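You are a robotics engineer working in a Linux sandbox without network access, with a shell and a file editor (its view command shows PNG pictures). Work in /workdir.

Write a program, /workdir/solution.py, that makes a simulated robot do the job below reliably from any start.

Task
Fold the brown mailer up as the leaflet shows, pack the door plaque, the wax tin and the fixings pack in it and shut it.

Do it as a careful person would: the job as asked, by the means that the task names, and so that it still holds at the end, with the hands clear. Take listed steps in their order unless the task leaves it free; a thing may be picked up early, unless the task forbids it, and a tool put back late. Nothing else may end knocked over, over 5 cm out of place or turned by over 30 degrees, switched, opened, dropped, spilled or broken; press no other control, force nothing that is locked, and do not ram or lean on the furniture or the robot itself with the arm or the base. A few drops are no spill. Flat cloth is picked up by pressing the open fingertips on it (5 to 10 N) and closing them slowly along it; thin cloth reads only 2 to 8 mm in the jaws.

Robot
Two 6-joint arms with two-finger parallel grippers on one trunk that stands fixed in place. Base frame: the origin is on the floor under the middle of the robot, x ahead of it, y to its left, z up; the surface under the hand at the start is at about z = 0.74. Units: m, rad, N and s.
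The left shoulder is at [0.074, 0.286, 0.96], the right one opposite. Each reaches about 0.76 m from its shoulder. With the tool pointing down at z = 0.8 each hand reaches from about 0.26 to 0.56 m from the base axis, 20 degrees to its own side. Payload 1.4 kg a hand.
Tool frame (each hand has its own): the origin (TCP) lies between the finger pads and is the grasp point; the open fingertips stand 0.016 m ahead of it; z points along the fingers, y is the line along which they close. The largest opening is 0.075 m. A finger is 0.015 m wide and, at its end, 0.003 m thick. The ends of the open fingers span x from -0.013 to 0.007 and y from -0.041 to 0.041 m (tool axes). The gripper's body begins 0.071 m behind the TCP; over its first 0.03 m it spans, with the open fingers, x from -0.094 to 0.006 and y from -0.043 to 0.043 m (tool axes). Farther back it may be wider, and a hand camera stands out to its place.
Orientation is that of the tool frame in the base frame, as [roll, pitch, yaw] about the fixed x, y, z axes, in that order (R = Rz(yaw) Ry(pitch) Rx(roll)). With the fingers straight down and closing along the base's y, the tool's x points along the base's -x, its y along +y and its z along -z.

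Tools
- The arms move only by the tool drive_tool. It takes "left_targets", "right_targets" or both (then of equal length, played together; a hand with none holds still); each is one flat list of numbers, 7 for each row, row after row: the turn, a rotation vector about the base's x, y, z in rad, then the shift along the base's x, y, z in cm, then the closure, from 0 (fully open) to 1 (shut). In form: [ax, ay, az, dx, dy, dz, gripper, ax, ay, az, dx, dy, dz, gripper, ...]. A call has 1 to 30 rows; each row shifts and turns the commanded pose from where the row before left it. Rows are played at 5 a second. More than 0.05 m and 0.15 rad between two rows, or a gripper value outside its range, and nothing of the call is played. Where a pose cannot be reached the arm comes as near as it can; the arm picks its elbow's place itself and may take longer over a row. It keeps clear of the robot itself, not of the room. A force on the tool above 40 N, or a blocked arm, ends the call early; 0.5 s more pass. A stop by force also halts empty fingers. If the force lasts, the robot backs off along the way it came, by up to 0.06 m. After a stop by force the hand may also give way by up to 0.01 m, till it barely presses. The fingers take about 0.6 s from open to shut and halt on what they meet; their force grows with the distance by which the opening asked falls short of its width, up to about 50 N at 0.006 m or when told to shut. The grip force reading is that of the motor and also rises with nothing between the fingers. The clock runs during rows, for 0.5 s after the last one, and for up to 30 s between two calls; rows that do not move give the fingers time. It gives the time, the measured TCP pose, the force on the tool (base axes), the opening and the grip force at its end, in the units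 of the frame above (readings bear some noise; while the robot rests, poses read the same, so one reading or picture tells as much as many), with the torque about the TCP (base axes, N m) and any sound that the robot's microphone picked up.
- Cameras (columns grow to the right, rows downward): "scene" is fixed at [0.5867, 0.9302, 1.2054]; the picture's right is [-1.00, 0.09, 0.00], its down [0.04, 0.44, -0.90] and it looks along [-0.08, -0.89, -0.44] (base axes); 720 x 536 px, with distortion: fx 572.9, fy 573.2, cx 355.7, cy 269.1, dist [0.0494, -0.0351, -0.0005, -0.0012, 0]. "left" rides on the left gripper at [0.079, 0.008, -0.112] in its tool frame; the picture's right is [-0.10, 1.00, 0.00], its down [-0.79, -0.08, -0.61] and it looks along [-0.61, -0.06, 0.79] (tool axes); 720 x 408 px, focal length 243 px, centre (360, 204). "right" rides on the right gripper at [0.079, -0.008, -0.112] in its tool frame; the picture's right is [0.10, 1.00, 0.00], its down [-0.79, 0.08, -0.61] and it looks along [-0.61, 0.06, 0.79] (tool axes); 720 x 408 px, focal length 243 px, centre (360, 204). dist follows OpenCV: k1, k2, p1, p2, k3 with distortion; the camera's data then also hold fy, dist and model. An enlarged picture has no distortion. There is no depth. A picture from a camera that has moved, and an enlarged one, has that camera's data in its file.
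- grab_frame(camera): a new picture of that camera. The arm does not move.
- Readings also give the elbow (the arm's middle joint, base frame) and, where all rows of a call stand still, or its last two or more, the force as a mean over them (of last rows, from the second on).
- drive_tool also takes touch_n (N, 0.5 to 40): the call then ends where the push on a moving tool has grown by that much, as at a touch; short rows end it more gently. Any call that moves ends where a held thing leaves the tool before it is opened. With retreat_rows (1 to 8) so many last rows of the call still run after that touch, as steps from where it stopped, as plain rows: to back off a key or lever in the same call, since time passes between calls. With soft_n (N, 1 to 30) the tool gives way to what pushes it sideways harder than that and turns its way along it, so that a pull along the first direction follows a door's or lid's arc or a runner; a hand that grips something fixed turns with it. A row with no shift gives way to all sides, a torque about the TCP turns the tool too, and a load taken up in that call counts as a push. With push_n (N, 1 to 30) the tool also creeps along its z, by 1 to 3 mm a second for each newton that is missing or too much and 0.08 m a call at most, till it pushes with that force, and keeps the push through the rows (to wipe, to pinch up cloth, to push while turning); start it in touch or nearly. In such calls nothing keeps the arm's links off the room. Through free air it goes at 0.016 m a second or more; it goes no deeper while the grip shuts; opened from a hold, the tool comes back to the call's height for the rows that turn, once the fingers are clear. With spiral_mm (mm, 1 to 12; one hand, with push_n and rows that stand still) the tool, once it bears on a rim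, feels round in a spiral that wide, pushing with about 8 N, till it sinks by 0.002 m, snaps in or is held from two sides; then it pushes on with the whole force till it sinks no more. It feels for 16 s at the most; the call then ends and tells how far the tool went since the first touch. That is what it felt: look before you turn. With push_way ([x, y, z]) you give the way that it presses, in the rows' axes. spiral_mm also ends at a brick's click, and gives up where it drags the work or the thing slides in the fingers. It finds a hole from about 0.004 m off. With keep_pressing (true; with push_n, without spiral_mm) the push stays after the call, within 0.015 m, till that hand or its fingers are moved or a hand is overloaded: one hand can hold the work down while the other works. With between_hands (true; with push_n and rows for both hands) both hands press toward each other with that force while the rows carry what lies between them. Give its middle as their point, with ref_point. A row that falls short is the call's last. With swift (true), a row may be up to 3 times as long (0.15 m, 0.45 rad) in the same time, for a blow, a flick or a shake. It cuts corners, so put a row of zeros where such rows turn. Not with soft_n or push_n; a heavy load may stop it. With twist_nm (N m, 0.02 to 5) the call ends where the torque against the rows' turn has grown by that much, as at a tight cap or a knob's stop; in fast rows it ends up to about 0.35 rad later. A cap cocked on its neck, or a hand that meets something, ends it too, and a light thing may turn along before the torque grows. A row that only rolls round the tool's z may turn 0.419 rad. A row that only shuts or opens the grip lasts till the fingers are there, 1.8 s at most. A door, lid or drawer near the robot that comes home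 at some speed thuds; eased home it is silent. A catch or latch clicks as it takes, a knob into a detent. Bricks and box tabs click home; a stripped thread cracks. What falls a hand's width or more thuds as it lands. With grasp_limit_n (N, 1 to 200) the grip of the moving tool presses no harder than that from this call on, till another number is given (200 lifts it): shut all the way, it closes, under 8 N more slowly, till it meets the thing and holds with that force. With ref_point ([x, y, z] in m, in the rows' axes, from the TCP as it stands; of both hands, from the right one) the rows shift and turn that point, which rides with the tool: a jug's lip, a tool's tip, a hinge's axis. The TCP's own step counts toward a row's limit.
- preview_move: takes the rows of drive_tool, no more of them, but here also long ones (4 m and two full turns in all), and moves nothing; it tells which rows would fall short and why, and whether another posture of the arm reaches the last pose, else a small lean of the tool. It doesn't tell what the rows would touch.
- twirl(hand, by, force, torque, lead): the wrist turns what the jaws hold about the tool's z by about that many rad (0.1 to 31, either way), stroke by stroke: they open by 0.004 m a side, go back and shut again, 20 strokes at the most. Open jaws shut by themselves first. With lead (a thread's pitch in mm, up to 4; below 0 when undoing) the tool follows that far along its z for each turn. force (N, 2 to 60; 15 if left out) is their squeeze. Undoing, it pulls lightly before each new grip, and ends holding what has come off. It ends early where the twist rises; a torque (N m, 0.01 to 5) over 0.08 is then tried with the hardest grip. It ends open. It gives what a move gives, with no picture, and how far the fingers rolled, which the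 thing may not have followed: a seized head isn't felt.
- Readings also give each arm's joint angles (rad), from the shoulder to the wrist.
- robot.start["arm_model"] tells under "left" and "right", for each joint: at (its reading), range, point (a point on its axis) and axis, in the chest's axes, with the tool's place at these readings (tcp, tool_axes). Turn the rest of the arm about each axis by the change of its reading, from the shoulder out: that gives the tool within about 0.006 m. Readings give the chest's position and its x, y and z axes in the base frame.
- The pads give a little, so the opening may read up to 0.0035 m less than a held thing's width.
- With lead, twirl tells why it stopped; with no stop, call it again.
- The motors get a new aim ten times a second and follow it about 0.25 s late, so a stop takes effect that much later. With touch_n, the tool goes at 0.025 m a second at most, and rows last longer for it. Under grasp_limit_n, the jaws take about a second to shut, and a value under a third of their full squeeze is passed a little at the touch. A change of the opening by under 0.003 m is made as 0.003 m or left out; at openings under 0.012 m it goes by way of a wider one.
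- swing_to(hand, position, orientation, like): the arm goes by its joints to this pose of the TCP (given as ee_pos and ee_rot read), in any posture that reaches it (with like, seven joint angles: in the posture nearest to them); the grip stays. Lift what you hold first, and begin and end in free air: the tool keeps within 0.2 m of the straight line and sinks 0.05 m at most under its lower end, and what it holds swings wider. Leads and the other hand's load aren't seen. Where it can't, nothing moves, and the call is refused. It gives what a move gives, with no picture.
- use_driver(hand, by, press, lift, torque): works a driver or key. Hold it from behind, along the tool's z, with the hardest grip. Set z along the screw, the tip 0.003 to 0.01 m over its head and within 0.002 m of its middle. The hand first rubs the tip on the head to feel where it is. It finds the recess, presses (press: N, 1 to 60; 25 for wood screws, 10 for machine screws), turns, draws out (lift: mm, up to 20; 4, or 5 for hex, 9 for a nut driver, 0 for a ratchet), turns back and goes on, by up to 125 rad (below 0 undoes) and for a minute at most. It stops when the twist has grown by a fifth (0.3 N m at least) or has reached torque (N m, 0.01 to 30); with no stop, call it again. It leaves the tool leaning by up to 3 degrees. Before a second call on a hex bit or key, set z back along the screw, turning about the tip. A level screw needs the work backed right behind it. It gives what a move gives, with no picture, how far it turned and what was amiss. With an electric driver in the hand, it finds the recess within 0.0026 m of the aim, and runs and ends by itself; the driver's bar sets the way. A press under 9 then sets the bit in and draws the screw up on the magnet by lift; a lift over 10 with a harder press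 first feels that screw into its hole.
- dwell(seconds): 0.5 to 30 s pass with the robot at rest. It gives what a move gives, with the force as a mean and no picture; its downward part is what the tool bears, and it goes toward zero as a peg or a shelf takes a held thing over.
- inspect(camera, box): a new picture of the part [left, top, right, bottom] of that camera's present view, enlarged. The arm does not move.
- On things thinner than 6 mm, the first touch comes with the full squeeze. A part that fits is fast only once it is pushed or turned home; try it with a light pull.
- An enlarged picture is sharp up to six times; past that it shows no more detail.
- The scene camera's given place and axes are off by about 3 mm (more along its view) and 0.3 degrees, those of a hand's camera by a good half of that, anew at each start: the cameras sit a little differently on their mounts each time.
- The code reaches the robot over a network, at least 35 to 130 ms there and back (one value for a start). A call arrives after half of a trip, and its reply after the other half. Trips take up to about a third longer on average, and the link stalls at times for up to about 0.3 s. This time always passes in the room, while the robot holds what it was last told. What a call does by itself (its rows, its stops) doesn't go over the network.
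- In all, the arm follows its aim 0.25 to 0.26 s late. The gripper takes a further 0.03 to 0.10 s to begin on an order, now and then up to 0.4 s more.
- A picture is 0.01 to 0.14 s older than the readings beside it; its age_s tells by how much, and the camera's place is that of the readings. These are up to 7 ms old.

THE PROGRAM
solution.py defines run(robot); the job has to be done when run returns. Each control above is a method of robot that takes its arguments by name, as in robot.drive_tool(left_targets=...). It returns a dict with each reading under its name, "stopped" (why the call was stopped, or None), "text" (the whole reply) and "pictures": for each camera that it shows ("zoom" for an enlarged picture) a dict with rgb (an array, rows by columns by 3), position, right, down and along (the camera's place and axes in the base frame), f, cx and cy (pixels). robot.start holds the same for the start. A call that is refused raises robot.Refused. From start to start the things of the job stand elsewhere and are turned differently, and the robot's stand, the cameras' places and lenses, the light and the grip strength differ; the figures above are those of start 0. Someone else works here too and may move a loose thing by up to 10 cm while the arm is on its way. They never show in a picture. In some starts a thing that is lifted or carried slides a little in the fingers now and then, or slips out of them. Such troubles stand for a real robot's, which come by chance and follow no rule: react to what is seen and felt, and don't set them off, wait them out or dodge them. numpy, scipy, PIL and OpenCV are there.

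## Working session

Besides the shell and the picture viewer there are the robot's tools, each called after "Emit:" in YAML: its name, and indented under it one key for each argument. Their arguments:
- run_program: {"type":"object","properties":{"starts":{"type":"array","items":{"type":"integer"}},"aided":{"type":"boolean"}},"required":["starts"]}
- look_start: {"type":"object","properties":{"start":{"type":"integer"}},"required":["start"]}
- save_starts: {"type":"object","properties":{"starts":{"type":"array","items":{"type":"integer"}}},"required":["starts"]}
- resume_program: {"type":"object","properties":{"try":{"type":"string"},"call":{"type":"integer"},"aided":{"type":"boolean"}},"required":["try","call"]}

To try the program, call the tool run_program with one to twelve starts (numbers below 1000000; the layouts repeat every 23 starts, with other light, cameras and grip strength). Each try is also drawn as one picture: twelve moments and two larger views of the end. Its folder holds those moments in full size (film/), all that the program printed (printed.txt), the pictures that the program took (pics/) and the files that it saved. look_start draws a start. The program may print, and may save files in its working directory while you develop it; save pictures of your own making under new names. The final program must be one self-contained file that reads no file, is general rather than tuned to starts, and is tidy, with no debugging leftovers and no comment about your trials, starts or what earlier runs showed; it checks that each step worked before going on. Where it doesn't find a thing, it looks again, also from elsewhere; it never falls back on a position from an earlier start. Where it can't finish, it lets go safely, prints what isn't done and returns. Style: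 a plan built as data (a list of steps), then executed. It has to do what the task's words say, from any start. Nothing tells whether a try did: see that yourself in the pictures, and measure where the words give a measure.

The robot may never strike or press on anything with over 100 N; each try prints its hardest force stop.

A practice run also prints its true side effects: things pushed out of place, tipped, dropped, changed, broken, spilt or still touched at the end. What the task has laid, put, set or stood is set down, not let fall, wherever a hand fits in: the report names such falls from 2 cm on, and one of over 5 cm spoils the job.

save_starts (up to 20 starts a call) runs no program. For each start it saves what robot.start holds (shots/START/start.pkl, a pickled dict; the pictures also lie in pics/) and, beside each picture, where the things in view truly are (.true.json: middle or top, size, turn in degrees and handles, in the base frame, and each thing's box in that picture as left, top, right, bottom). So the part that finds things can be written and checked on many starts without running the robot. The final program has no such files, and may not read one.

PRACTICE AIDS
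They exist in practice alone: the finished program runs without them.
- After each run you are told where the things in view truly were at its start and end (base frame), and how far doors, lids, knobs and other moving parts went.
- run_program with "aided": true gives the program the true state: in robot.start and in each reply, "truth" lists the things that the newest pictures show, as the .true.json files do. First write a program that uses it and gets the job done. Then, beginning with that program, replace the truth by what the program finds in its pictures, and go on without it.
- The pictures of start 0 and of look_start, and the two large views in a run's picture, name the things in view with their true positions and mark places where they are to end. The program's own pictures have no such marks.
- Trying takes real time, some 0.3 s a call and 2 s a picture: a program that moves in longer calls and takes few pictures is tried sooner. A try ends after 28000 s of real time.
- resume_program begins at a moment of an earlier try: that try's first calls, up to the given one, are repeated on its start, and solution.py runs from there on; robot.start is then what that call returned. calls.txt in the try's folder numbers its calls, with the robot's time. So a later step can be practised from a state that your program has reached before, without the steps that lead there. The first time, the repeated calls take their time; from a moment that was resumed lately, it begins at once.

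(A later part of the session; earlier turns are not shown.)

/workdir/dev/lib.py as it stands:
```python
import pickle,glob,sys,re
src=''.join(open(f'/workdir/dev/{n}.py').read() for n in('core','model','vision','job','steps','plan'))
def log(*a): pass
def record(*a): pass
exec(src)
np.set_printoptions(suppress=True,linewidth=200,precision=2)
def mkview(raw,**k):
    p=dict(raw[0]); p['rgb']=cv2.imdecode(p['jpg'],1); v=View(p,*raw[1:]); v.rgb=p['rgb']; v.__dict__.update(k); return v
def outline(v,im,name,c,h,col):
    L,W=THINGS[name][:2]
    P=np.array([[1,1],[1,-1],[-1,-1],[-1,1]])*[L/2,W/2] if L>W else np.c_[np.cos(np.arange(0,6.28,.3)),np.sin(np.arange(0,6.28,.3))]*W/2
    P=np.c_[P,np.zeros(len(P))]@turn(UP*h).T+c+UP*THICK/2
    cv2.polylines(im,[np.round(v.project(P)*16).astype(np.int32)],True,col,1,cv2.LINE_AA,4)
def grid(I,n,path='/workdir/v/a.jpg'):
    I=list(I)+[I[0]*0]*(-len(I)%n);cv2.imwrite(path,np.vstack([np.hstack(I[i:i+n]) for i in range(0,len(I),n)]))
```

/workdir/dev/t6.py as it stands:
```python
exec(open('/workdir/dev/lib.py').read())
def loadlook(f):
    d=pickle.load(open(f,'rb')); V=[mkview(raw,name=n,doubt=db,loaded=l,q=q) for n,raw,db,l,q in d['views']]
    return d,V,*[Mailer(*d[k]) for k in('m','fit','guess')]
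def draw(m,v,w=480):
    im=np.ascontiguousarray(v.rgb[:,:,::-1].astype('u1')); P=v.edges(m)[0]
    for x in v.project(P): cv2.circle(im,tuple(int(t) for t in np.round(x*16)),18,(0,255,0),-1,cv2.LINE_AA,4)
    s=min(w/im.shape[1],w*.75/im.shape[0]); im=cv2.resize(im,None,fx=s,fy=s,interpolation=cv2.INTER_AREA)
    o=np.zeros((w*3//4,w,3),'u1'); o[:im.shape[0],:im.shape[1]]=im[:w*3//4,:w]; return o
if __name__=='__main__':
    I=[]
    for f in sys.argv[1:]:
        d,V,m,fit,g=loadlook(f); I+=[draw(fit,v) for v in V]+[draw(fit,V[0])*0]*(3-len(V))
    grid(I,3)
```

```bash
cd /workdir && cat dev/vision.py
```

```text
NAMES = list(PANELS)
LABELS = np.full((720, 720), -1, np.int16)
for index, (_, _, _, outline) in enumerate(PANELS.values()):
    cv2.fillPoly(LABELS, [np.round(np.add(outline, 360)).astype(np.int32)], index)


def lineage(panel):
    return [panel] + lineage(PANELS[panel][0]) if panel else []


def edge_points(spacing=6):
    """Points along the blank's cut edges and creases: their panel, place, outward way, and whether on a crease."""
    found = []
    for index, (panel, (parent, way, crease, outline)) in enumerate(PANELS.items()):
        children = [PANELS[name][1:] for name in PANELS if PANELS[name][0] == panel]
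        corners = np.array(outline, float)
        for a, b in zip(corners, np.roll(corners, -1, 0)):
            count = int(np.linalg.norm(b - a) / spacing)
            for point in np.linspace(a, b, 2 * count + 1)[1::2]:
                if not any(abs(point @ w - c) < 0.1 and cv2.pointPolygonTest(np.float32(o), point, True) > -1 for w, c, o in children):
                    found.append((index, [*point, 0], unit([b[1] - a[1], a[0] - b[0], 0]), bool(parent) and abs(point @ way - crease) < 0.1))
    return [np.array(column) for column in zip(*found)]


EDGE_PANEL, EDGE_POINT, EDGE_OUT, EDGE_CREASE = edge_points()
MOVED_BY = np.array([[hinge in lineage(panel) for hinge in NAMES[1:]] for panel in NAMES])


def table_grid(xs, ys, pitch, z):
    x, y = np.meshgrid(np.arange(*xs, pitch), np.arange(*ys, pitch))
    return np.dstack([x, y, np.full_like(x, z)])


class View:
    """A picture with its camera's place and the arms' balls, which hide things in it."""

    def __init__(self, picture, place, axes, centres, radii):
        self.place, self.axes = place, axes
        self.focal, self.middle = picture["f"], np.array([picture["cx"], picture["cy"]]) - 0.5
        apart = np.linalg.norm(centres - place, axis=1) > 0.05
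        self.balls = centres[apart] - place, radii[apart] + 0.003
        logs = np.log(cv2.GaussianBlur(picture["rgb"].astype(np.float32), (0, 0), 0.7) + 8)
        self.size = np.array(logs.shape[1::-1])
        colour = np.dstack([logs[..., 0] - logs[..., 1], logs[..., 2] - logs[..., 1], logs.mean(2)])
        self.red, self.blue, light = cv2.split(colour - self.table_colour(colour))
        self.warmth = self.red - self.blue
        self.slopes = np.dstack([cv2.Sobel(layer, -1, *order, scale=1 / 8)
                                 for layer in (light / 0.07, self.warmth / 0.06) for order in ((1, 0), (0, 1))])

    def table_colour(self, colour):
        """The colour of the bare table, by which the camera's cast is taken out."""
        points = table_grid((0.26, 0.68), (-0.6, 0.8), 0.015, TABLE).reshape(-1, 3)
        points, white = points[self.shows(points)], np.zeros(3, np.float32)
        if len(points) > 30:
            found = self.sample(colour, self.project(points)[None])[0]
            found = found[(found[:, 2] > np.percentile(found[:, 2], 75) - 0.6) & (np.abs(found[:, 0] - found[:, 1]) < 0.27)]
            for _ in range(3 if len(found) > 12 else 0):
                white = np.median(found[np.argsort(np.linalg.norm(found[:, :2] - white[:2], axis=1))[:len(found) // 2]], 0)
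        return white

    def project(self, points):
        local = (points - self.place) @ self.axes
        return local[..., :2] / np.maximum(local[..., 2:], 1e-3) * self.focal + self.middle

    def sample(self, layer, pixels):
        return cv2.remap(layer, np.clip(pixels, -9, 9999).astype(np.float32), None, cv2.INTER_LINEAR)

    def shows(self, points):
        """Which points lie in the picture with no arm before them."""
        pixels, rays = self.project(points), points - self.place
        seen = ((pixels > 3) & (pixels < self.size - 4)).all(1)
        length = np.linalg.norm(rays[seen], axis=1)[:, None]
        centres, radii = self.balls
        along = rays[seen] @ centres.T / length
        seen[seen] = ~((along > 0) & (along < length) & ((centres ** 2).sum(1) - along ** 2 < radii ** 2)).any(1)
        return seen

    def shifted(self, by):
        moved = copy.copy(self)
        moved.place, moved.axes = self.place + by[:3], turn(by[3:]) @ self.axes
        return moved

    def edges(self, m):
        """The mailer's edges that show: points, tangents, ways across them as seen from here, and panels."""
        turns, shifts = [np.array(part) for part in zip(*map(m.frame, NAMES))]
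        r, angle = turns[EDGE_PANEL], np.array([m.angles[name] for name in NAMES])[EDGE_PANEL]
        points = np.einsum("nij,nj->ni", r, EDGE_POINT / 1000) + shifts[EDGE_PANEL]
        out, normal = np.einsum("nij,nj->ni", r, EDGE_OUT), r[:, :, 2]
        back = self.place - points
        back /= np.linalg.norm(back, axis=1)[:, None]
        face = np.sign((back * normal).sum(1))[:, None] * HALF_CARD / 1000
        points -= out * np.maximum(face, 0) * (EDGE_CREASE * np.tan(np.radians(np.clip(angle, 0, 100)) / 2))[:, None]
        rim = ~EDGE_CREASE & ((back * out).sum(1) > 0.3)
        which = np.r_[np.flatnonzero(~EDGE_CREASE | (angle > 35)), np.flatnonzero(rim)]
        points = points[which] + (normal * face)[which] * np.where(np.arange(len(which)) < len(which) - rim.sum(), 1, -1)[:, None]
        eye, local = np.einsum("pi,pij->pj", self.place - shifts, turns)[:, None], (points - shifts[:, None]) @ turns
        part = local[..., 2:] / (local[..., 2:] - eye[..., 2:] + 1e-12)
        pierced = np.clip((local + (eye - local) * part)[..., :2] * 1000 + 360.5, 0, 719).astype(int)
        panels = np.arange(len(NAMES))[:, None]
        hidden = ((part[..., 0] > 0) & (part[..., 0] < 1) & (LABELS[pierced[..., 1], pierced[..., 0]] == panels) & (panels != EDGE_PANEL[which])).any(0)
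        tangent = cross(normal, out)[which]
        across = cross(tangent, back[which])
        length = np.linalg.norm(across, axis=1)
        keep = ~hidden & (length > 0.3) & self.shows(points)
        across *= (np.sign(face[which, 0]) / (length + 1e-9))[:, None]
        return points[keep], tangent[keep], across[keep], EDGE_PANEL[which][keep]

    def profiles(self, points, tangent, across, offsets):
        """How plainly the picture shows an edge of card at each offset across each point, from 0 to 1."""
        pixels = self.project(points[:, None] + across[:, None] * offsets[:, None])
        along = self.project(points + tangent * 0.002) - self.project(points)
        normal = along[:, ::-1] * [1, -1] / (np.linalg.norm(along, axis=1)[:, None] + 1e-9)
        slopes = sum(self.sample(self.slopes, pixels + along[:, None] * k) for k in (-1, 0, 1)).reshape(*pixels.shape, 2) / 3
        step, slant = [np.linalg.norm(np.einsum("nsck,nk->nsc", slopes, way), axis=2) for way in (normal, normal[:, ::-1] * [1, -1])]
        strength = np.maximum(step - 1.5 * slant - 0.15, 0) * (step >= np.maximum(np.roll(step, 1, 1), np.roll(step, -1, 1)))
        inward = self.project(points - across * 0.001) - self.project(points)
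        inward *= (2.5 / (np.linalg.norm(inward, axis=1) + 1e-9))[:, None]
        card = np.clip(self.sample(self.warmth, pixels + inward[:, None]) / 0.17 - 0.6, 0.15, 1)
        return strength / (strength + 0.4) * card


def measure(m, views, reach, width):
    """For each edge point in each view: how it moves with each unknown, its profile, its weight, panel and view."""
    offsets = np.arange(-reach, reach + 0.1, 0.5) / 1000
    hinges = [(m.along([way[1], -way[0], 0], parent), m.at([*np.multiply(way, crease), 0], parent)) for parent, way, crease, _ in list(PANELS.values())[1:]]
    axes, pivots = map(np.array, zip((UP, m.centre), *hinges))
    found = []
    for k, view in enumerate(views):
        points, tangent, across, panels = view.edges(m)
        if len(points):
            turning = np.einsum("npi,ni->np", cross(axes, points[:, None] - pivots), across) * np.radians(1)
            camera = np.zeros((len(points), 6 * len(views)))
            camera[:, 6 * k:6 * k + 6] = -np.c_[across, cross(points - view.place, across)]
            weight = np.minimum(1, view.focal * (0.0006 + width / 4000) / np.linalg.norm(points - view.place, axis=1))
            found.append((np.c_[across[:, :2], turning[:, 0], turning[:, 1:] * MOVED_BY[panels], camera] * 1000,
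                          view.profiles(points, tangent, across, offsets), weight * 0.6, panels, np.full(len(points), k)))
    if not found:
        raise Trouble("the mailer does not show")
    moves, peaks, weights, panels, seen = map(np.concatenate, zip(*found))
    kernel = np.exp(-0.5 * (np.arange(-int(6 * width), int(6 * width) + 1) / 2 / width) ** 2)
    padded = np.pad(peaks, ((0, 0), (len(kernel) // 2,) * 2))
    spread = np.zeros_like(peaks)
    for i, factor in enumerate(kernel):
        np.maximum(spread, padded[:, i:i + len(offsets)] * factor, out=spread)
    return moves, np.pad(spread[:, 1:-1], ((0, 0), (1, 1))), weights, panels, seen


def matches(profiles, offsets):
    """The profiles' values at these offsets (mm), one column for each try."""
    column = offsets * 2 + profiles.shape[1] // 2
    rows = np.broadcast_to(np.arange(len(profiles))[:, None], column.shape)
    return cv2.remap(profiles.astype(np.float32, copy=False), column.astype(np.float32), rows.astype(np.float32), cv2.INTER_LINEAR)


class Fit:
    """The mailer fitted to the edges in some views, from a guess and the doubt in its place (m), yaw and angles."""

    def __init__(self, guess, views, doubts):
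        stages = [(70, 14), (60, 8)] * any(view.doubt[3:].max() > 0.025 for view in views) + [(45, 4), (25, 2.5), (10, 1.5), (4, 0.7)]
        scale = np.r_[doubts["place"], doubts["place"], doubts["yaw"], [doubts[name] for name in NAMES[1:]],
                      np.concatenate([view.doubt for view in views])]
        self.m, self.views, x = guess, views, np.zeros(len(scale))
        for reach, width in stages:
            moves, profiles, weights, _, _ = measure(self.m, self.views, reach, width)
            moves, begun = moves * scale, x
            for _ in range(3):
                near = weights * matches(profiles, (moves @ (x - begun))[:, None])[:, 0]
                self.firmness = (moves.T * near) @ moves / width ** 2 + np.eye(len(x))
                ways = np.vstack([np.eye(len(x)), np.linalg.inv(self.firmness), np.linalg.eigh(self.firmness)[1].T])
                for way in ways / np.linalg.norm(ways, axis=1)[:, None]:
                    rate = moves @ way
                    steps = np.linspace(-1, 1, 25) ** 3 * min(3.5, reach / (np.abs(rate).max() + 1e-9))
                    score = weights @ matches(profiles, (moves @ (x - begun))[:, None] + rate[:, None] * steps)
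                    x = x + way * steps[np.argmax(score - steps * (x @ way) - steps ** 2 / 2)]
            change = x * scale
            self.m = Mailer(guess.centre[:2] + change[:2], guess.yaw + change[2],
                            {**guess.angles, **{name: guess.angles[name] + by for name, by in zip(NAMES[1:], change[3:])}})
            self.views = [view.shifted(by) for view, by in zip(views, change[2 + len(NAMES):].reshape(-1, 6))]
        _, profiles, weights, panels, seen = measure(self.m, self.views, 4, 1.2)
        hits = profiles[:, profiles.shape[1] // 2]
        self.score = weights @ (hits - 0.3) - x @ x / 2
        self.support = {name: (weights * hits)[panels == i].sum() / (weights[panels == i].sum() + 1) for i, name in enumerate(NAMES)}
        self.overall = weights @ hits / (weights.sum() + 10)
        self.sight = [((weights * hits)[seen == k].sum(), weights[seen == k].sum()) for k in range(len(views))]
        self.given, self.x, self.scale = views, x, scale

    def clear(self, panels):
        return self.overall > 0.52 and all(self.support[name] > 0.35 for name in panels)

    def cameras(self, chosen):
        """Where the edges alone put these views' cameras, and the covariance of that."""
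        own = 2 + len(NAMES) + (6 * np.array(chosen)[:, None] + np.arange(6)).ravel()
        firmness = np.linalg.inv(np.linalg.inv((self.firmness - np.eye(len(self.x))) / 5 + np.eye(len(self.x)))[np.ix_(own, own)])
        covariance = np.linalg.inv(firmness - 0.9 * np.eye(len(own)))
        shifts = (self.x[own] + 0.18 * covariance @ self.x[own]) * self.scale[own]
        return [self.given[k].shifted(by) for k, by in zip(chosen, shifts.reshape(-1, 6))], covariance * np.outer(self.scale[own], self.scale[own])


def best_fit(guesses, views, doubts, worked, random):
    """The best fit from these guesses and, while that is not clear, from ever wider guesses round them."""
    best = max((Fit(guess, views, doubts) for guess in guesses), key=lambda fit: fit.score)
    for k in range(12):
        if best.clear(worked) and k:
            break
        m, wide = (best.m, guesses[0])[k % 2], k / 3
        guess = Mailer(m.centre[:2] + random.normal(size=2) * 0.006 * wide, m.yaw + random.normal() * 2 * wide,
                       {name: guesses[0].angles[name] if doubts[name] < 1 else angle + random.normal() * doubts[name] * wide / 2 for name, angle in m.angles.items()})
        best = max(best, Fit(guess, views, doubts), key=lambda fit: fit.score)
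    return best


def find_blank(views):
    """The flat blank's place and yaw, by matching its shape against the card's colour on the table."""
    pitch, grid = 0.005, table_grid((-0.2, 1.0), (-0.5, 0.9), 0.005, TABLE + 0.003)
    card = sum(view.shows(grid.reshape(-1, 3)).reshape(grid.shape[:2]) * np.clip(view.sample(view.warmth, view.project(grid)) / 0.1 - 2.8, -1, 1)
               for view in views).astype(np.float32)
    shape = cv2.resize((LABELS >= 0).astype(np.float32), (144, 144), interpolation=cv2.INTER_AREA)
    shape = 2 * shape - cv2.dilate(shape, np.ones((9, 9)))
    found = []
    for yaw in range(-180, 180, 3):
        turned = cv2.warpAffine(shape, cv2.getRotationMatrix2D((71.5, 71.5), -yaw, 1), (144, 144))
        _, score, _, (column, row) = cv2.minMaxLoc(cv2.matchTemplate(card, turned, cv2.TM_CCORR))
        found.append((score, *grid[row, column, :2] + 71.5 * pitch, yaw))
    _, x, y, yaw = max(found)
    return Mailer((x, y), yaw)


def find_thing(view, name, near, within, top):
    """A thing's score, middle and heading, by matching its outline against its colour round a place."""
    length, width = THINGS[name][:2]
    hue = {"door plaque": (view.red + 0.5 * view.blue - 0.06) / 0.07, "fixings pack": (-view.warmth - 0.2) / 0.2,
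           "wax tin": (-view.blue - 2 * np.abs(view.red) - 0.12) / 0.15}[name]
    pixels = np.dstack(np.meshgrid(*(np.arange(1.5, size, 4) for size in view.size)))
    rays = np.dstack([(pixels - view.middle) / view.focal, np.ones(pixels.shape[:2])]) @ view.axes.T
    shown = cv2.resize(view.shows(view.place + rays.reshape(-1, 3)).reshape(pixels.shape[:2]).astype(np.float32), tuple(view.size.tolist()))
    layer = (2 * np.clip(hue, 0, 1) - 1) * shown
    if length > width:
        part = np.linspace(-0.42, 0.42, 8)
        rim = np.vstack([np.c_[part * length, np.full(8, width / 2)], np.c_[np.full(4, length / 2), part[1::2] * width * 0.9]])
        out = np.repeat([[0.0, 1.0], [1.0, 0.0]], [8, 4], 0)
        rim, out, depth = np.vstack([rim, -rim]), np.vstack([out, -out]), THICK
    else:
        out = np.c_[np.cos(np.arange(24) * np.pi / 12), np.sin(np.arange(24) * np.pi / 12)]
        rim, depth = out * (width / 2 - 0.003), 0
    flat = np.vstack([rim * 0.72] + [rim + out * by for by in (-0.001, -0.002, 0.001, 0.003, 0.006)])
    weights, out = np.repeat([2, 1, 1, -1, -1.5, -1.5], 24) / 192, np.vstack([out * 0] + [out] * 5)

    def scores(poses):
        spin = np.exp(1j * poses[:, 2:3])
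        place, way = (flat @ [1, 1j]) * spin + (poses[:, :2] @ [1, 1j])[:, None], (out @ [1, 1j]) * spin
        facing = (np.conj(way) * (view.place[:2] @ [1, 1j] - place)).real > 0
        return view.sample(layer, view.project(np.dstack([place.real, place.imag, poses[:, 3:] - depth * facing]))) @ weights

    grid = table_grid(*np.add.outer(near[:2], [-within, within]), 0.006, top)
    places = grid[cv2.blur(view.sample(layer, view.project(grid)), (7, 7)) > -0.25][:, :2]
    if not len(places):
        return 0, near, 0
    tries = [np.c_[places, np.full((len(places), 2), [way, top])] for way in np.arange(0, 3.1, 0.26 if length > width else 4)]
    pose = np.vstack(tries)[np.argmax(np.concatenate([scores(poses) for poses in tries]))]
    steps = np.stack(np.meshgrid(range(-12, 13), range(-5, 6), range(-3, 4)), -1).reshape(-1, 3) * [0.001, 0.001, 0.03 * (length > width)]
    for size in (1.6, 1, 0.6, 0.2):
        poses = pose + np.pad(steps * size @ turn(UP * pose[2]).T, ((0, 0), (0, 1)))
        pose = poses[np.argmax(scores(poses) - 1e-4 * np.abs(steps).sum(1))]
    return scores(pose[None])[0], pose[[0, 1, 3]] - UP * THICK / 2, pose[2]


def on_board(view, name, centre, heading):
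    """Whether what lies round a thing has the board's colour rather than the table's."""
    length, width = THINGS[name][:2]
    around = np.exp(1j * np.arange(0, 6.28, 0.1))
    around = (around.real * (length / 2 + 0.014) + 1j * around.imag * (width / 2 + 0.016)) * np.exp(1j * heading)
    points = np.c_[centre[0] + around.real, centre[1] + around.imag, np.full(len(around), centre[2])]
    warmth = view.sample(view.warmth, view.project(points)[None])[0][view.shows(points)]
    return len(warmth) < 10 or np.mean(warmth > 0.33) > 0.4


class Eyes:
    """The three cameras. Every fit of the mailer also tells how far they, and so the arms, are from where they read."""

    PRIOR = np.r_[Arm.PRIOR, Arm.PRIOR, [0.0035] * 3, [0.005] * 3]
    PARTS = {"left": slice(0, 18), "right": slice(18, 36), "scene": slice(36, 42)}

    def __init__(self, body):
        self.body, self.scene = body, body.robot.start["pictures"]["scene"]
        self.error, self.covariance, self.sightings = np.zeros(42), np.diag(self.PRIOR ** 2), []

    def camera(self, name, q, error):
        error = error[self.PARTS[name]]
        if name in HANDS:
            return self.body.arms[name].camera(q, error)
        place, axes = camera_of(self.scene)
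        return place + error[:3], turn(error[3:]) @ axes

    def offset(self, view, error):
        place, axes = self.camera(view.name, view.q, error)
        return np.r_[place - view.place, turn_of(axes @ view.axes.T)]

    def view(self, name, around=None):
        """A new picture; that of the scene is enlarged round the given points."""
        robot, arms = self.body.robot, self.body.arms
        if name in HANDS:
            picture = robot.grab_frame(camera=name)["pictures"][name]
        else:
            size = np.array(self.scene["rgb"].shape[1::-1])
            box = np.r_[0, 0, size]
            if around is not None:
                place, axes = camera_of(self.scene)
                local = (around - place) @ axes
                pixels = local[:, :2] / local[:, 2:] * self.scene["f"] + [self.scene["cx"], self.scene["cy"]]
                box = np.r_[np.clip(pixels.min(0) - 25, 0, size - 60), np.clip(pixels.max(0) + 25, 60, size)]
            picture = robot.inspect(camera="scene", box=box.astype(int).tolist())["pictures"]["zoom"]
        balls = [arm.balls(arm.q[None], arm.gap) for arm in arms.values()]
        q = arms[name].q if name in HANDS else None
        view = View(picture, *self.camera(name, q, self.error), np.hstack([c for c, _ in balls])[0], np.concatenate([r for _, r in balls]))
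        view.name, view.q, view.loaded = name, q, name in HANDS and bool(arms[name].busy)
        view.change = np.zeros((6, 42))
        for i in range(42)[self.PARTS[name]]:
            view.change[:, i] = self.offset(view, self.error + np.eye(42)[i] * 1e-4) / 1e-4
        joints = view.change[:, self.PARTS[name]][:, :6] * (name in HANDS)
        view.noise = joints @ joints.T * (0.012 if view.loaded else 0.0025) ** 2 + np.diag(np.repeat([0.0004, 0.0006], 3) ** 2)
        view.doubt = np.sqrt(np.diag(view.change @ self.covariance @ view.change.T + view.noise)) * 1.3
        return view

    def learn(self, fit):
        """Take the fit's clear views as a sighting, and bring all sightings into agreement."""
        chosen = [k for k, (view, (hit, total)) in enumerate(zip(fit.given, fit.sight)) if not view.loaded and hit > 0.48 * total + 4]
        if len(chosen) < 2:
            return
        views, covariance = fit.cameras(chosen)
        earlier = [view for sighting in self.sightings for view in sighting[0] if view.name in HANDS]
        repeats = [sum(old.name == view.name and np.abs(old.q - view.q).max() < 0.1 for old in earlier) for view in views]
        whiten = np.linalg.cholesky(np.linalg.inv(covariance + block_diag(*[v.noise * (1 + n) ** 2 for v, n in zip(views, repeats)]))).T
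        self.sightings.append(([SimpleNamespace(name=v.name, q=v.q, place=v.place, axes=v.axes) for v in views], whiten, whiten @ np.vstack([v.change for v in views])))
        for attempt in range(4):
            firmness, pull = np.diag(self.PRIOR ** -2), self.error / self.PRIOR ** 2
            for k, (views, whiten, change) in enumerate(self.sightings):
                miss = whiten @ np.concatenate([self.offset(view, self.error) for view in views])
                weight = 1 if attempt == 0 and k == len(self.sightings) - 1 else 1 / (1 + (miss @ miss / 40) ** 2)
                firmness, pull = firmness + weight * change.T @ change, pull + weight * change.T @ miss
            self.covariance = np.linalg.inv(firmness)
            self.error = self.error - self.covariance @ pull
        for hand in HANDS:
            self.body.arms[hand].error = self.error[self.PARTS[hand]]

    def count(self, hand):
        return sum(view.name == hand for sighting in self.sightings for view in sighting[0])
```

```bash
cd /workdir && python3 dev/t6.py runs/087_start53/look0626.pkl; ls v | head; for s in 59 65; do awk '/== shut the lid/{p=1} p' runs/087_start$s/log.txt | cut -c1-150 | head -38; done
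```

```text
a.jpg
all0.jpg
all1.jpg
b.jpg
== shut the lid 
   see#579 0.69 s144/189 l98/150 r60/87  err [-2,-1] 0.2 
#579 t1025 free R[7,77,20] e[4,1,-6] F[2,-1,10] gap58.9/0N | front=90 back=90 lid=-6 LW=92 | 382,144,-96.1  
SABOTAGE 16
#586 t1038 [-6,63] L[0,60,231] e[-1,-3,0] F[0,2,2] gap61.7/0N | back=90 lid=-5 tuck=71 RW=90 LW=92 | 382,144,-96.0  
#587 t1040 [18,78] L[2,-1,193] e[1,0,-6] F[1,2,1] gap58.6/0N | back=91 lid=16 tuck=82 RW=90 LW=92 | 382,144,-96.0  
#588 t1042 [28,96] L[2,-16,167] e[1,2,-3] F[-1,1,4] gap55.9/1N | back=91 lid=27 tuck=89 RW=90 LW=92 | 382,144,-96.0  
#589 t1043 [37,110] L[1,-29,145] e[0,-1,-4] F[0,-1,5] gap49.7/2N | front=90 back=91 lid=41 tuck=92 RW=90 LW=92 | 382,144,-96.0  
#590 t1044 [45,120] L[0,-38,129] e[0,-2,-5] F[0,-2,6] gap44.5/3N | front=90 back=91 lid=52 tuck=94 RW=90 LW=92 | 385,143,-96.0  
#591 t1045 [54,120] L[1,-44,116] e[0,0,-4] F[0,-2,3] gap44.5/2N | front=90 back=91 lid=59 tuck=94 RW=90 LW=92 | 385,143,-96.0  
#592 t1046 (62, 61) L[1,-49,104] e[0,1,-2] F[0,-1,2] gap44.5/2N | front=90 back=91 lid=65 tuck=94 RW=90 LW=92 | 385,143,-96.0  
#593 t1047 (70, 59) L[1,-52,94] e[1,3,0] F[0,-3,3] gap44.3/2N | front=90 back=91 lid=71 tuck=91 RW=90 LW=92 | 385,143,-96.0  
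#594 t1048 (76, 64) L[-1,-54,88] e[-1,5,1] F[-1,-3,2] gap44.2/2N | front=90 back=91 lid=75 tuck=83 RW=90 LW=92 | 385,143,-95.0  
#595 t1050 (80, 76) L[1,-57,84] e[1,7,-1] F[-1,-1,2] gap48.9/0N | front=90 back=91 lid=79 tuck=61 RW=90 LW=92 | 385,143,-95.0  
#596 t1051 (84, 86) L[0,-62,79] e[1,3,-4] F[0,-1,2] gap58.0/1N | front=90 back=91 lid=84 tuck=61 RW=90 LW=92 | 381,143,-95.0  
#597 t1052 (90, 86) L[1,-65,74] e[2,2,0] F[0,0,10] gap61.1/0N | front=91 back=91 lid=87 tuck=51 RW=90 LW=92 | 379,143,-95.0  
#598 t1053 (90, 86) L[1,-66,73] e[2,1,-1] F[0,0,12] gap61.2/0N | front=91 back=91 lid=87 tuck=48 RW=90 LW=92 | 379,143,-95.0  
   see#608 0.67 s183/235 l59/112 r71/110 lid=55~0.69 tuck=51~0.56 err [-1,-1] -0.2 
#608 t1073 free L[-246,-133,238] e[1,-2,-1] F[0,2,0] | front=91 lid=56 tuck=49 RW=90 LW=92 | 379,143,-95.0  
== shut the lid 1
   see#617 0.68 s187/236 l55/112 r18/23  err [-2,-1] -0.2 
#617 t1084 free R[7,76,21] e[4,0,-5] F[2,0,10] gap59.7/0N | front=91 back=91 lid=56 RW=90 | 379,143,-95.0  
#623 t1094 [55,52] L[0,-58,148] e[-1,-2,-1] F[-1,-1,1] gap61.4/0N | front=91 back=91 lid=56 tuck=51 RW=90 LW=92 | 379,143,-95.0  
#624 t1095 [46,80] L[1,-37,143] e[0,0,-5] F[-1,-1,0] gap64.4/0N | front=91 back=91 lid=55 tuck=64 RW=90 LW=92 | 381,143,-95.0  
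#625 t1096 [40,96] L[0,-32,139] e[-1,-7,-10] F[-1,-3,1] gap58.5/0N | front=91 back=90 lid=54 tuck=75 RW=90 LW=92 | 381,143,-95.0  
#626 t1097 [37,110] L[0,-32,131] e[-1,-14,-15] F[-1,-4,1] gap49.8/0N | front=91 back=90 lid=54 tuck=87 RW=90 LW=92 | 381,143,-95.0  
#627 t1099 [45,120] L[1,-39,114] e[0,-16,-17] F[1,-3,1] gap44.5/2N | front=91 back=90 lid=63 tuck=93 RW=90 LW=92 | 381,143,-95.0  
#628 t1100 [54,120] L[0,-44,101] e[0,-14,-15] F[1,-3,1] gap44.5/2N | front=91 back=90 lid=70 tuck=93 RW=90 LW=92 | 381,143,-95.0  
#629 t1101 (62, 61) L[1,-47,92] e[0,-11,-12] F[1,-5,2] gap44.5/2N | front=91 back=90 lid=75 tuck=89 RW=90 LW=92 | 381,143,-95.0  
#630 t1102 (70, 59) L[0,-50,84] e[-1,-9,-8] F[0,-6,4] gap44.5/2N | front=91 back=91 lid=78 tuck=87 RW=90 LW=92 | 382,143,-95.0  
#631 t1103 (76, 64) L[0,-51,79] e[-1,-5,-5] F[0,-5,1] gap44.3/2N | front=91 back=91 lid=81 tuck=83 RW=90 LW=92 | 382,143,-95.0  
#632 t1104 (80, 76) L[0,-51,78] e[0,-1,-4] F[-1,-3,0] gap48.4/1N | front=91 back=91 lid=83 tuck=66 RW=90 LW=92 | 382,143,-95.0  
#633 t1106 (84, 86) L[1,-55,76] e[0,1,-5] F[-1,-1,1] gap58.6/0N | front=91 back=91 lid=86 tuck=59 RW=90 LW=92 | 382,143,-95.0  
#634 t1107 (90, 86) L[2,-57,74] e[1,2,3] F[1,0,12] gap61.5/0N | front=91 back=91 lid=87 tuck=51 RW=90 LW=92 | 382,143,-95.0  
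#635 t1108 (90, 86) L[2,-57,73] e[1,2,2] F[0,-1,16] gap61.6/0N | front=91 back=91 lid=87 tuck=47 RW=90 LW=92 | 382,143,-95.0  
   see#645 0.66 s178/230 l54/107 r68/107 lid=55~0.68 tuck=54~0.57 err [-1,-1] 0.3 
#645 t1129 free L[-246,-137,237] e[0,-3,-2] F[-1,1,0] | front=91 lid=56 tuck=51 RW=90 LW=92 | 382,143,-95.0  
== shut the lid 2
== shut the lid 
   !#592 stops so far: 1, the hardest at 40 N
   !#593 stops so far: 1, the hardest at 40 N
   !#594 stops so far: 1, the hardest at 40 N
   !#595 stops so far: 1, the hardest at 40 N
   !#596 stops so far: 1, the hardest at 40 N
   see#599 0.69 s103/147 l106/150 r58/78  err [-7,-3] 0.0 
#599 t1073 free R[8,74,21] e[2,2,-4] F[2,-1,10] gap59.0/0N | front=90 back=90 lid=-2 RI=96 LW=92 | 388,148,-95.8  
SABOTAGE 16
   !#600 stops so far: 1, the hardest at 40 N
   !#601 stops so far: 1, the hardest at 40 N
   !#602 stops so far: 1, the hardest at 40 N
   !#603 stops so far: 1, the hardest at 40 N
#603 t1086 [-1,61] L[1,44,228] e[-2,-3,-2] F[0,2,2] gap61.7/0N | back=90 tuck=70 RW=90 RI=96 LW=92 | 388,148,-96.0  
   !#604 stops so far: 1, the hardest at 40 N
#604 t1089 [18,78] L[3,-5,193] e[-1,0,-6] F[0,3,2] gap58.7/0N | back=91 lid=18 tuck=78 RW=90 RI=96 LW=92 | 388,148,-96.0  
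   !#605 stops so far: 1, the hardest at 40 N
#605 t1090 [28,96] L[3,-21,169] e[-1,1,-3] F[1,0,4] gap55.9/2N | back=91 lid=27 tuck=87 RW=90 RI=96 LW=92 | 388,148,-96.0  
   !#606 stops so far: 1, the hardest at 40 N
#606 t1092 [37,110] L[1,-33,146] e[-2,-2,-4] F[2,0,5] gap49.6/2N | front=90 back=91 lid=41 tuck=90 RW=90 RI=96 LW=92 | 388,148,-96.0  
   !#607 stops so far: 1, the hardest at 40 N
#607 t1093 [45,120] L[1,-42,129] e[-2,0,-6] F[0,-2,4] gap42.3/3N | front=90 back=91 lid=52 tuck=96 RW=90 RI=96 LW=92 | 393,147,-95.0  
   !#608 stops so far: 1, the hardest at 40 N
#608 t1094 [54,120] L[1,-48,115] e[-1,2,-6] F[1,-1,2] gap43.3/2N | front=90 back=91 lid=59 tuck=96 RW=90 RI=96 LW=92 | 393,147,-95.0  
   !#609 stops so far: 1, the hardest at 40 N
#609 t1096 (62, 61) L[1,-53,104] e[-1,3,-2] F[1,-1,4] gap43.3/3N | front=90 back=91 lid=65 tuck=95 RW=90 RI=96 LW=92 | 393,147,-95.0  
   !#610 stops so far: 1, the hardest at 40 N
#610 t1096 (70, 59) L[2,-56,96] e[-1,5,1] F[-1,-1,3] gap43.5/3N | front=90 back=91 lid=69 tuck=94 RW=90 RI=96 LW=92 | 393,147,-95.0  
   !#611 stops so far: 1, the hardest at 40 N
#611 t1098 (76, 64) L[2,-61,88] e[0,4,1] F[-1,-2,1] gap46.9/0N | front=90 back=91 lid=74 tuck=76 RW=90 RI=96 LW=92 | 393,147,-95.0  
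   !#612 stops so far: 1, the hardest at 40 N
#612 t1100 (80, 76) L[4,-63,85] e[2,7,0] F[0,-1,0] gap50.2/0N | front=90 back=91 lid=78 tuck=60 RW=90 RI=96 LW=92 | 393,147,-95.0  
   !#613 stops so far: 1, the hardest at 40 N
#613 t1102 (84, 86) L[3,-70,80] e[1,1,-3] F[0,0,2] gap58.8/0N | front=90 back=91 lid=83 tuck=60 RW=90 RI=96 LW=92 | 388,147,-95.0  
   !#614 stops so far: 1, the hardest at 40 N
#614 t1103 (90, 86) L[5,-72,74] e[4,1,-1] F[1,1,6] gap62.1/1N | front=90 back=91 lid=86 tuck=54 RW=90 RI=96 LW=92 | 387,147,-95.0  
   !#615 stops so far: 1, the hardest at 40 N
#615 t1104 (90, 86) L[6,-73,72] e[4,0,-2] F[-1,1,10] gap62.1/1N | front=91 back=91 lid=87 tuck=50 RW=90 RI=96 LW=92 | 387,147,-95.0  
```

View /workdir/v/a.jpg

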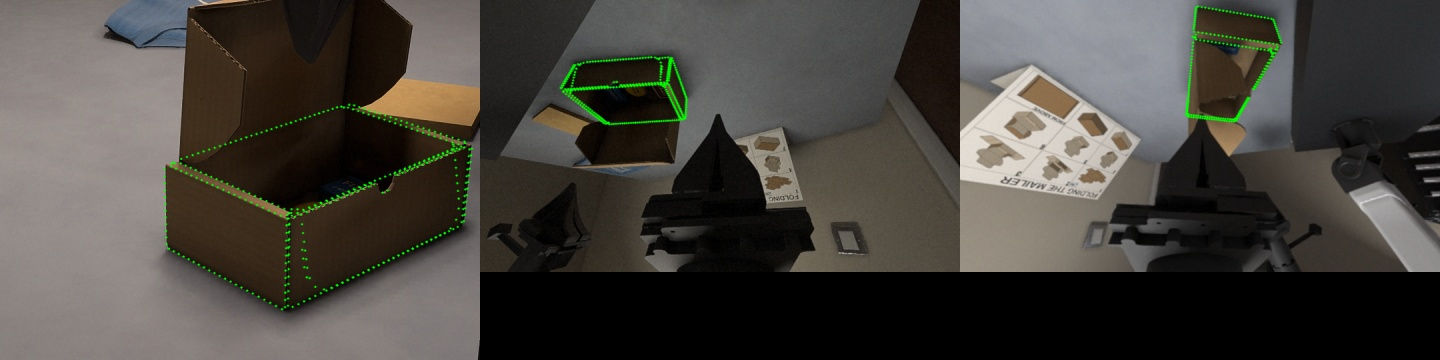

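```bash
cd /workdir && for s in 61 66 46 74; do awk '/== shut the lid/{p=1} p' runs/087_start$s/log.txt | cut -c1-125 | sed 's/R[WTI]=[0-9]*//g; s/L[WTI]=[0-9]*//g'| head -19; done; grep -n "lay the blank\|TROUBLE" runs/087_start65/log.txt | head; grep -v "stops so far" runs/087_start65/log.txt | awk '/== lay the blank/{p=1} /== measure the right/{p=0} p' | cut -c1-150 | tail -22
```

```text
== shut the lid 
   see#580 0.68 s139/193 l100/149 r59/84  err [-4,0] 0.2 
#580 t1033 free R[3,77,21] e[1,3,-5] F[1,2,12] gap59.4/0N | front=90 back=90 lid=-1   | 385,144,-96.1  
#586 t1045 [-1,60] L[0,63,228] e[0,-2,-2] F[-1,2,1] gap61.7/0N | back=90 tuck=64     | 385,144,-96.0  
#587 t1047 [18,78] L[1,13,194] e[1,-2,-5] F[1,3,3] gap58.7/0N | back=91 lid=18 tuck=79     | 385,144,-96.
#588 t1048 [28,96] L[1,-8,164] e[0,-5,-7] F[1,0,4] gap55.8/1N | back=91 lid=31 tuck=94     | 385,144,-96.
#589 t1050 [37,110] L[0,-27,139] e[-1,-9,-11] F[0,0,4] gap49.0/1N | front=90 back=91 lid=44 tuck=98     |
#590 t1051 [45,120] L[0,-32,127] e[-1,-8,-7] F[0,-3,5] gap43.9/2N | front=90 back=91 lid=50 tuck=105     
#591 t1052 [54,120] L[-1,-37,112] e[-1,-6,-8] F[0,-3,2] gap43.9/2N | front=90 back=91 lid=59 tuck=107    
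#592 t1053 (62, 61) L[-1,-40,102] e[-1,-3,-4] F[0,-3,4] gap43.9/3N | front=90 back=91 lid=65 tuck=108    
#593 t1054 (70, 59) L[-1,-44,94] e[-1,-1,-1] F[0,-5,4] gap43.9/3N | front=90 back=91 lid=69 tuck=107     
#594 t1056 (76, 64) L[-1,-42,89] e[0,5,2] F[-1,-4,3] gap46.4/3N | front=90 back=91 lid=72 tuck=105     | 
#595 t1057 (80, 76) L[1,-42,87] e[3,9,2] F[0,-1,2] gap49.7/0N | front=90 back=91 lid=74 tuck=102     | 39
#596 t1058 (84, 86) L[1,-48,82] e[3,8,-2] F[0,-1,2] gap57.8/1N | front=90 back=91 lid=81 tuck=98     | 38
#597 t1059 (90, 86) L[3,-54,69] e[3,-2,-6] F[-1,1,4] gap60.8/1N | front=89 back=91 lid=91 tuck=89    | 382,145
#598 t1060 (90, 86) L[3,-55,68] e[2,-4,-7] F[-1,1,8] gap60.8/1N | front=89 back=91 lid=91 tuck=89    | 382,145
   see#608 0.65 s145/193 l56/102 r73/114 lid=92~0.72 tuck=86~0.69 err [-3,-2] 0.0 tuck-3
#608 t1081 free L[-242,-136,240] e[2,-3,1] F[0,1,1] | front=89 lid=91 tuck=89    | 382,145,-95.0  
SAVED 608
== shut the lid 
   see#543 0.71 s129/173 l110/152 r61/86  err [-5,3] -0.1 
#543 t961 free R[1,73,21] e[2,0,-5] F[2,0,10] gap59.5/0N | front=91 back=90 lid=-1  | 389,138,-96.3  
#547 t970 [-1,61] L[-4,60,229] e[-2,-3,-1] F[0,2,2] gap61.7/0N | back=90 tuck=64   | 389,138,-96.0  
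#548 t972 [18,78] L[-3,11,194] e[-1,-2,-4] F[0,2,3] gap58.7/0N | back=91 lid=17 tuck=80   | 389,138,-96.0  
#549 t974 [28,96] L[-4,-10,163] e[-1,-6,-8] F[0,1,4] gap55.7/0N | back=91 lid=30 tuck=95   | 389,138,-96.0  
#550 t975 [37,110] L[-4,-27,139] e[-2,-10,-11] F[2,-1,4] gap48.8/0N | front=91 back=91 lid=42 tuck=102   | 392,138,
#551 t976 [45,120] L[-5,-30,128] e[-3,-7,-7] F[0,-3,6] gap42.8/2N | front=91 back=91 lid=48 tuck=112   | 392,138,-9
#552 t978 [54,120] L[-4,-31,116] e[-1,0,-5] F[1,-1,2] gap44.8/0N | front=91 back=91 lid=53 tuck=119   | 392,137,-96
#553 t979 (62, 61) L[-5,-35,105] e[-2,2,-1] F[0,-2,2] gap45.0/2N | front=91 back=91 lid=59 tuck=119   | 392,137,-96
#554 t980 (70, 59) L[-5,-37,97] e[-2,5,3] F[-2,-3,4] gap45.2/3N | front=91 back=91 lid=64 tuck=119   | 392,137,-96.
#555 t981 (76, 64) L[-5,-37,94] e[-2,8,6] F[-2,-4,4] gap45.2/3N | front=91 back=91 lid=66 tuck=117   | 392,137,-96.
#556 t982 (80, 76) L[-4,-44,86] e[-1,7,1] F[0,-2,2] gap48.5/1N | front=91 back=91 lid=75 tuck=102   | 392,137,-96.0
#557 t983 (84, 86) L[-3,-50,81] e[0,6,-2] F[-1,0,2] gap58.5/1N | front=90 back=91 lid=80 tuck=98   | 392,137,-96.0 
#558 t984 (90, 86) L[-2,-54,68] e[1,-3,-7] F[-2,1,3] gap62.5/1N | front=89 back=91 lid=91 tuck=89   | 384,138,-96.0
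#559 t985 (90, 86) L[-2,-55,67] e[1,-3,-7] F[-1,2,7] gap62.5/1N | front=89 back=91 lid=91 tuck=89   | 384,138,-96.0
   see#569 0.64 s151/201 l61/107 r67/117 lid=91~0.75 tuck=86~0.62 err [-4,2] -0.6 
#569 t1006 free L[-248,-142,239] e[0,-1,0] F[-1,1,2] | front=89 lid=91 tuck=89  | 384,138,-96.0  
SAVED 569
== shut the lid 
   see#528 0.68 s114/159 l105/153 r60/91  err [2,2] 0.4 
#528 t942 free R[1,81,21] e[2,1,-5] F[3,1,11] gap59.6/0N | front=91 back=90 lid=-5  | 380,137,-96.9  
SABOTAGE 10
#533 t952 [-5,61] L[-5,69,232] e[-2,-2,0] F[2,1,2] gap61.6/0N | back=90 lid=-4 tuck=69   | 380,137,-97.0  
#534 t954 [18,78] L[-4,9,192] e[-1,-1,-7] F[1,2,2] gap58.6/0N | back=91 lid=18 tuck=80   | 380,137,-97.0  
#535 t956 [28,96] L[-3,-9,163] e[-1,-2,-9] F[0,2,3] gap55.4/0N | back=91 lid=29 tuck=93   | 380,137,-97.0  
#536 t957 [37,110] L[-4,-20,146] e[-1,-2,-4] F[0,-1,5] gap49.0/2N | front=91 back=91 lid=39 tuck=98   | 381,137,-97
   !#537 stopped in row 3 (left hand): the held thing left the tool; the commanded pose is now the measured one
#538 t960 [45,120] L[-4,-30,128] e[-1,-3,-7] F[-1,-2,4] gap43.0/3N | front=91 back=91 lid=51 tuck=103   | 384,136,-
#539 t962 [54,120] L[-5,-36,114] e[-1,-1,-7] F[0,-3,2] gap43.8/2N | front=91 back=91 lid=59 tuck=104   | 384,135,-9
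#540 t962 (62, 61) L[-6,-37,112] e[-1,3,6] F[0,-5,9] gap44.2/4N | front=91 back=91 lid=59 tuck=104   | 384,135,-96.
#541 t964 (70, 59) L[-6,-41,98] e[-1,6,3] F[-1,-3,3] gap43.8/2N | front=90 back=91 lid=67 tuck=105   | 385,135,-96.
#542 t965 (76, 64) L[-4,-40,93] e[2,11,6] F[-2,-2,3] gap45.4/0N | front=90 back=91 lid=70 tuck=104   | 385,134,-96.
#543 t966 (80, 76) L[-1,-41,88] e[4,15,2] F[-1,0,2] gap48.5/1N | front=90 back=91 lid=75 tuck=101   | 385,134,-96.0
#544 t968 (84, 86) L[-1,-51,79] e[2,3,-5] F[-1,0,1] gap58.9/0N | front=90 back=91 lid=84 tuck=95   | 377,136,-97.0 
#545 t969 (90, 86) L[0,-55,69] e[2,-2,-6] F[0,1,5] gap62.0/0N | front=89 back=91 lid=91 tuck=89   | 373,138,-97.0  
#546 t970 (90, 86) L[0,-56,68] e[2,-3,-6] F[0,1,10] gap62.2/1N | front=89 back=91 lid=91 tuck=89   | 373,138,-97.0 
   see#556 0.62 s153/212 l60/114 r67/112 lid=90~0.68 tuck=87~0.63 err [0,0] 0.6 
== shut the lid 
   see#560 0.66 s135/194 l103/156 r53/81  err [3,6] 0.3 
#560 t1009 free R[-3,79,22] e[2,-1,-3] F[1,-1,12] gap59.5/0N | front=90 back=90 lid=-1  | 377,133,-96.9  
SABOTAGE 10
#564 t1019 [-1,60] L[-9,58,232] e[-2,-3,1] F[0,1,1] gap61.6/0N | back=90 tuck=65   | 377,133,-97.0  
#565 t1021 [18,78] L[-8,10,194] e[-2,-1,-5] F[0,3,2] gap58.5/0N | back=91 lid=17 tuck=80   | 377,133,-97.0  
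#566 t1022 [28,96] L[-8,-9,164] e[-2,-3,-7] F[-1,2,3] gap55.6/0N | back=91 lid=28 tuck=93   | 377,133,-97.0  
#567 t1024 [37,110] L[-9,-17,147] e[-3,-1,-3] F[0,-1,4] gap48.9/2N | front=90 back=91 lid=38 tuck=99   | 377,133,-9
#568 t1025 [45,120] L[-8,-28,130] e[-2,-4,-5] F[0,-2,6] gap43.9/3N | front=90 back=91 lid=49 tuck=104   | 379,133,-
#569 t1026 [54,120] L[-9,-35,116] e[-3,-3,-5] F[0,-1,4] gap44.2/3N | front=90 back=91 lid=57 tuck=104   | 379,133,-
#570 t1027 (62, 61) L[-11,-36,112] e[-3,1,6] F[0,-4,8] gap43.9/2N | front=91 back=91 lid=59 tuck=105   | 379,132,-9
#571 t1028 (70, 59) L[-11,-39,95] e[-3,3,0] F[1,-4,5] gap44.2/3N | front=91 back=91 lid=69 tuck=105   | 379,132,-96
#572 t1030 (76, 64) L[-8,-39,92] e[0,8,4] F[-2,-3,4] gap45.2/4N | front=90 back=91 lid=70 tuck=105   | 379,132,-96.
#573 t1031 (80, 76) L[-6,-39,87] e[2,13,2] F[-1,-1,2] gap48.4/0N | front=90 back=91 lid=75 tuck=101   | 379,132,-96
#574 t1032 (84, 86) L[-6,-49,79] e[2,2,-4] F[-1,-1,1] gap59.0/1N | front=90 back=91 lid=84 tuck=95   | 372,132,-97.
#575 t1034 (90, 86) L[-4,-52,69] e[1,-3,-5] F[-1,1,3] gap61.9/1N | front=89 back=91 lid=91 tuck=89   | 368,135,-97.
#576 t1035 (90, 86) L[-5,-53,68] e[1,-4,-6] F[-1,0,8] gap61.9/1N | front=89 back=91 lid=91 tuck=89   | 368,135,-97.
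   see#586 0.61 s124/177 l54/105 r71/117 lid=91~0.71 tuck=86~0.61 err [3,5] -0.0 
#586 t1056 free L[-250,-132,237] e[1,-3,-1] F[0,1,1] | front=89 lid=91 tuck=89  | 368,135,-97.0  
16:== lay the blank out 
39:TROUBLE stopped in row 5 (left hand): the force on the tool passed its limit at 40 N (the readings are from after the stop); the commanded pose is now the measured one
47:== lay the blank out 1
#68 t107 hold L[-31,14,-2] e[1,-1,-4] F[0,1,11] |  | 292,325,-59.8  
#69 t110 dragged L[-10,24,-3] e[4,2,-4] F[1,-1,9] |  | 363,295,-60.7  
   see#72 0.79 s224/271 l45/60  err [-7,-3] 0.0 
#79 t122 hold L[-110,231,-2] e[0,-4,-4] F[0,0,10] |  | 363,295,-61.0  
#80 t125 dragged L[-121,226,-1] e[-1,4,-2] F[1,3,5] |  | 324,294,-43.0  
   see#82 0.77 s180/224  err [-7,-3] -0.3 
#87 t135 hold L[-43,21,-2] e[1,0,-4] F[0,0,10] |  | 324,294,-43.1  
#88 t138 dragged L[-9,23,-3] e[9,3,-5] F[1,0,9] |  | 418,225,-42.6  
   see#91 0.79 s225/274 l64/80  err [-6,-3] -0.3 
#95 t148 hold L[-114,234,-2] e[-4,-3,-5] F[0,-1,6] |  | 417,225,-43.0  
#96 t151 dragged L[-125,227,-1] e[-6,-3,-3] F[0,0,7] |  | 377,207,-25.0  
   see#98 0.76 s211/265  err [-7,-3] -0.1 
TROUBLE stopped in row 5 (left hand): the force on the tool passed its limit at 40 N (the readings are from after the stop); the commanded pose is now
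   see#111 0.77 s230/288 l37/51  err [-7,-3] -0.2 
== lay the blank out 1
#118 t182 hold L[-35,22,-3] e[-1,0,-5] F[0,0,9] |  | 377,207,-24.9  
#119 t184 dragged L[-18,26,-3] e[12,3,-5] F[0,0,9] |  | 434,196,-24.6  
   see#122 0.78 s227/282 l48/62  err [-7,-3] -0.1 
#127 t192 hold L[-26,25,-4] e[-3,0,-6] F[1,0,10] |  | 434,196,-24.6  
#128 t194 dragged L[-27,24,-3] e[-7,-1,-4] F[-1,-2,9] |  | 415,200,-24.8  
   see#131 0.78 s228/283 l45/58  err [-7,-4] -0.1 
SAVED 131
```

```bash
cd /workdir && head -32 runs/087_start53/log.txt | cut -c1-170; cat sum.py | head -30
```

```text
== find the blank 
   see#6 0.75 s217/279  err [-1,-1] -0.2 
SAVED 6
== measure the left arm 
   see#9 0.75 s203/262  err [-1,0] -0.3 
   see#13 0.76 s221/283 l82/107  err [-3,0] -0.2 
   see#17 0.73 s222/283 l45/75  err [-1,1] -0.2 
   see#21 0.74 s221/282 l45/67  err [-2,1] -0.1 
   see#25 0.75 s222/283 l54/75  err [-1,1] -0.1 
#27 t46 free L[-362,-77,230] e[-1,0,1] F[1,0,-1] |  | 293,131,-103.1  
TROUBLE the left camera does not see the blank well
   see#30 0.76 s219/279  err [-2,0] -0.2 
== measure the left arm 1
   see#33 0.75 s215/275  err [-2,1] -0.3 
   see#37 0.76 s221/283 l75/99  err [-3,0] -0.3 
   see#41 0.73 s221/282 l59/91  err [-1,1] -0.1 
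   see#45 0.72 s221/283 l43/74  err [-2,0] -0.3 
#47 t77 free L[-359,-80,228] e[2,-3,-1] F[-1,1,0] |  | 293,131,-103.1  
SAVED 47
cal [-2,7,8,8,-10,-40,6,-2,1,4,-11,1,0,1,1,-2,1,0,0,0,0,0,0,0,0,0,0,0,0,0,0,0,0,0,0,0,0,0,-2,1,2,0]
== lay the blank out 
#52 t86 hold L[5,21,-1] e[-1,-4,-3] F[-1,-1,13] |  | 293,131,-103.1  
#53 t89 dragged L[-31,26,0] e[-2,0,-2] F[0,0,11] |  | 342,259,-106.1  
   see#56 0.82 s240/279 l65/83  err [-3,0] -0.1 
#61 t99 hold L[-106,237,1] e[1,-3,-1] F[0,-2,8] |  | 342,259,-106.0  
#62 t102 dragged L[-115,229,2] e[5,5,0] F[0,1,4] |  | 315,286,-89.0  
   see#64 0.81 s212/253  err [-2,1] -0.1 
#69 t110 hold L[-107,238,1] e[1,-3,-2] F[0,1,10] |  | 314,285,-89.0  
#70 t112 dragged L[-120,231,2] e[-1,8,0] F[1,3,5] |  | 282,305,-72.0  
   see#72 0.73 s167/217  err [-2,1] 0.3 
#78 t123 hold L[-28,15,1] e[0,-1,-2] F[-1,0,14] |  | 281,305,-71.5  
#79 t126 dragged L[-20,29,0] e[0,-1,-1] F[0,0,11] |  | 359,289,-74.7  
import sys,glob,re,os
pre=sys.argv[1] if len(sys.argv)>1 else sorted(os.listdir('runs'))[-1][:3]
for d in sorted(glob.glob(f'runs/{pre}_*'),key=lambda d:int(re.search(r'start(\d+)',d).group(1))):
    L=open(d+'/log.txt').read().split('\n'); n=int(re.search(r'start(\d+)',d).group(1)); step=''; out=[]; low=9; saved=0
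    for l in L:
        if l.startswith('== '):
            m=re.match(r'== (.*?) (\d*)$',l); step=m.group(1)
            if m.group(2): out.append(f'  retry {m.group(2)} {step} (from {saved})')
        elif l.startswith('SAVED'): saved=l[6:]
        elif l.startswith(('TROUBLE','GAVE')): out.append(f'  {step} (from {saved}): '+l[:130])
        elif l.startswith('   see'):
            s=float(l.split()[1]); low=min(low,s)
            e=re.search(r'err \[(-?\d+),(-?\d+)\] (\S+) ?(.*)',l)
            big=[x for x in e.group(4).split() if abs(int(re.search(r'[+-]\d+',x).group()))>7]
            if s<.5 or big or abs(float(e.group(3)))>3 or max(abs(int(e.group(1))),abs(int(e.group(2))))>14: out.append('  '+step[:22]+':'+l[2:120])
        elif l.startswith('   !') and 'click, click' not in l and 'stopped in row' not in l: out.append('  '+step[:22]+':'+l[2:120])
    t=[re.search(r' t(\d+) ',l).group(1) for l in L if l.startswith('#')]
    p=open(d+'/printed.txt').read().strip().split('\n')[-1]
    print(f'{n} (L{n%23}) t{t[-1] if t else 0} low{low} {p[:70]}'); print('\n'.join(out[:int(sys.argv[2]) if len(sys.argv)>2 else 12]),end='\n' if out else '')
```

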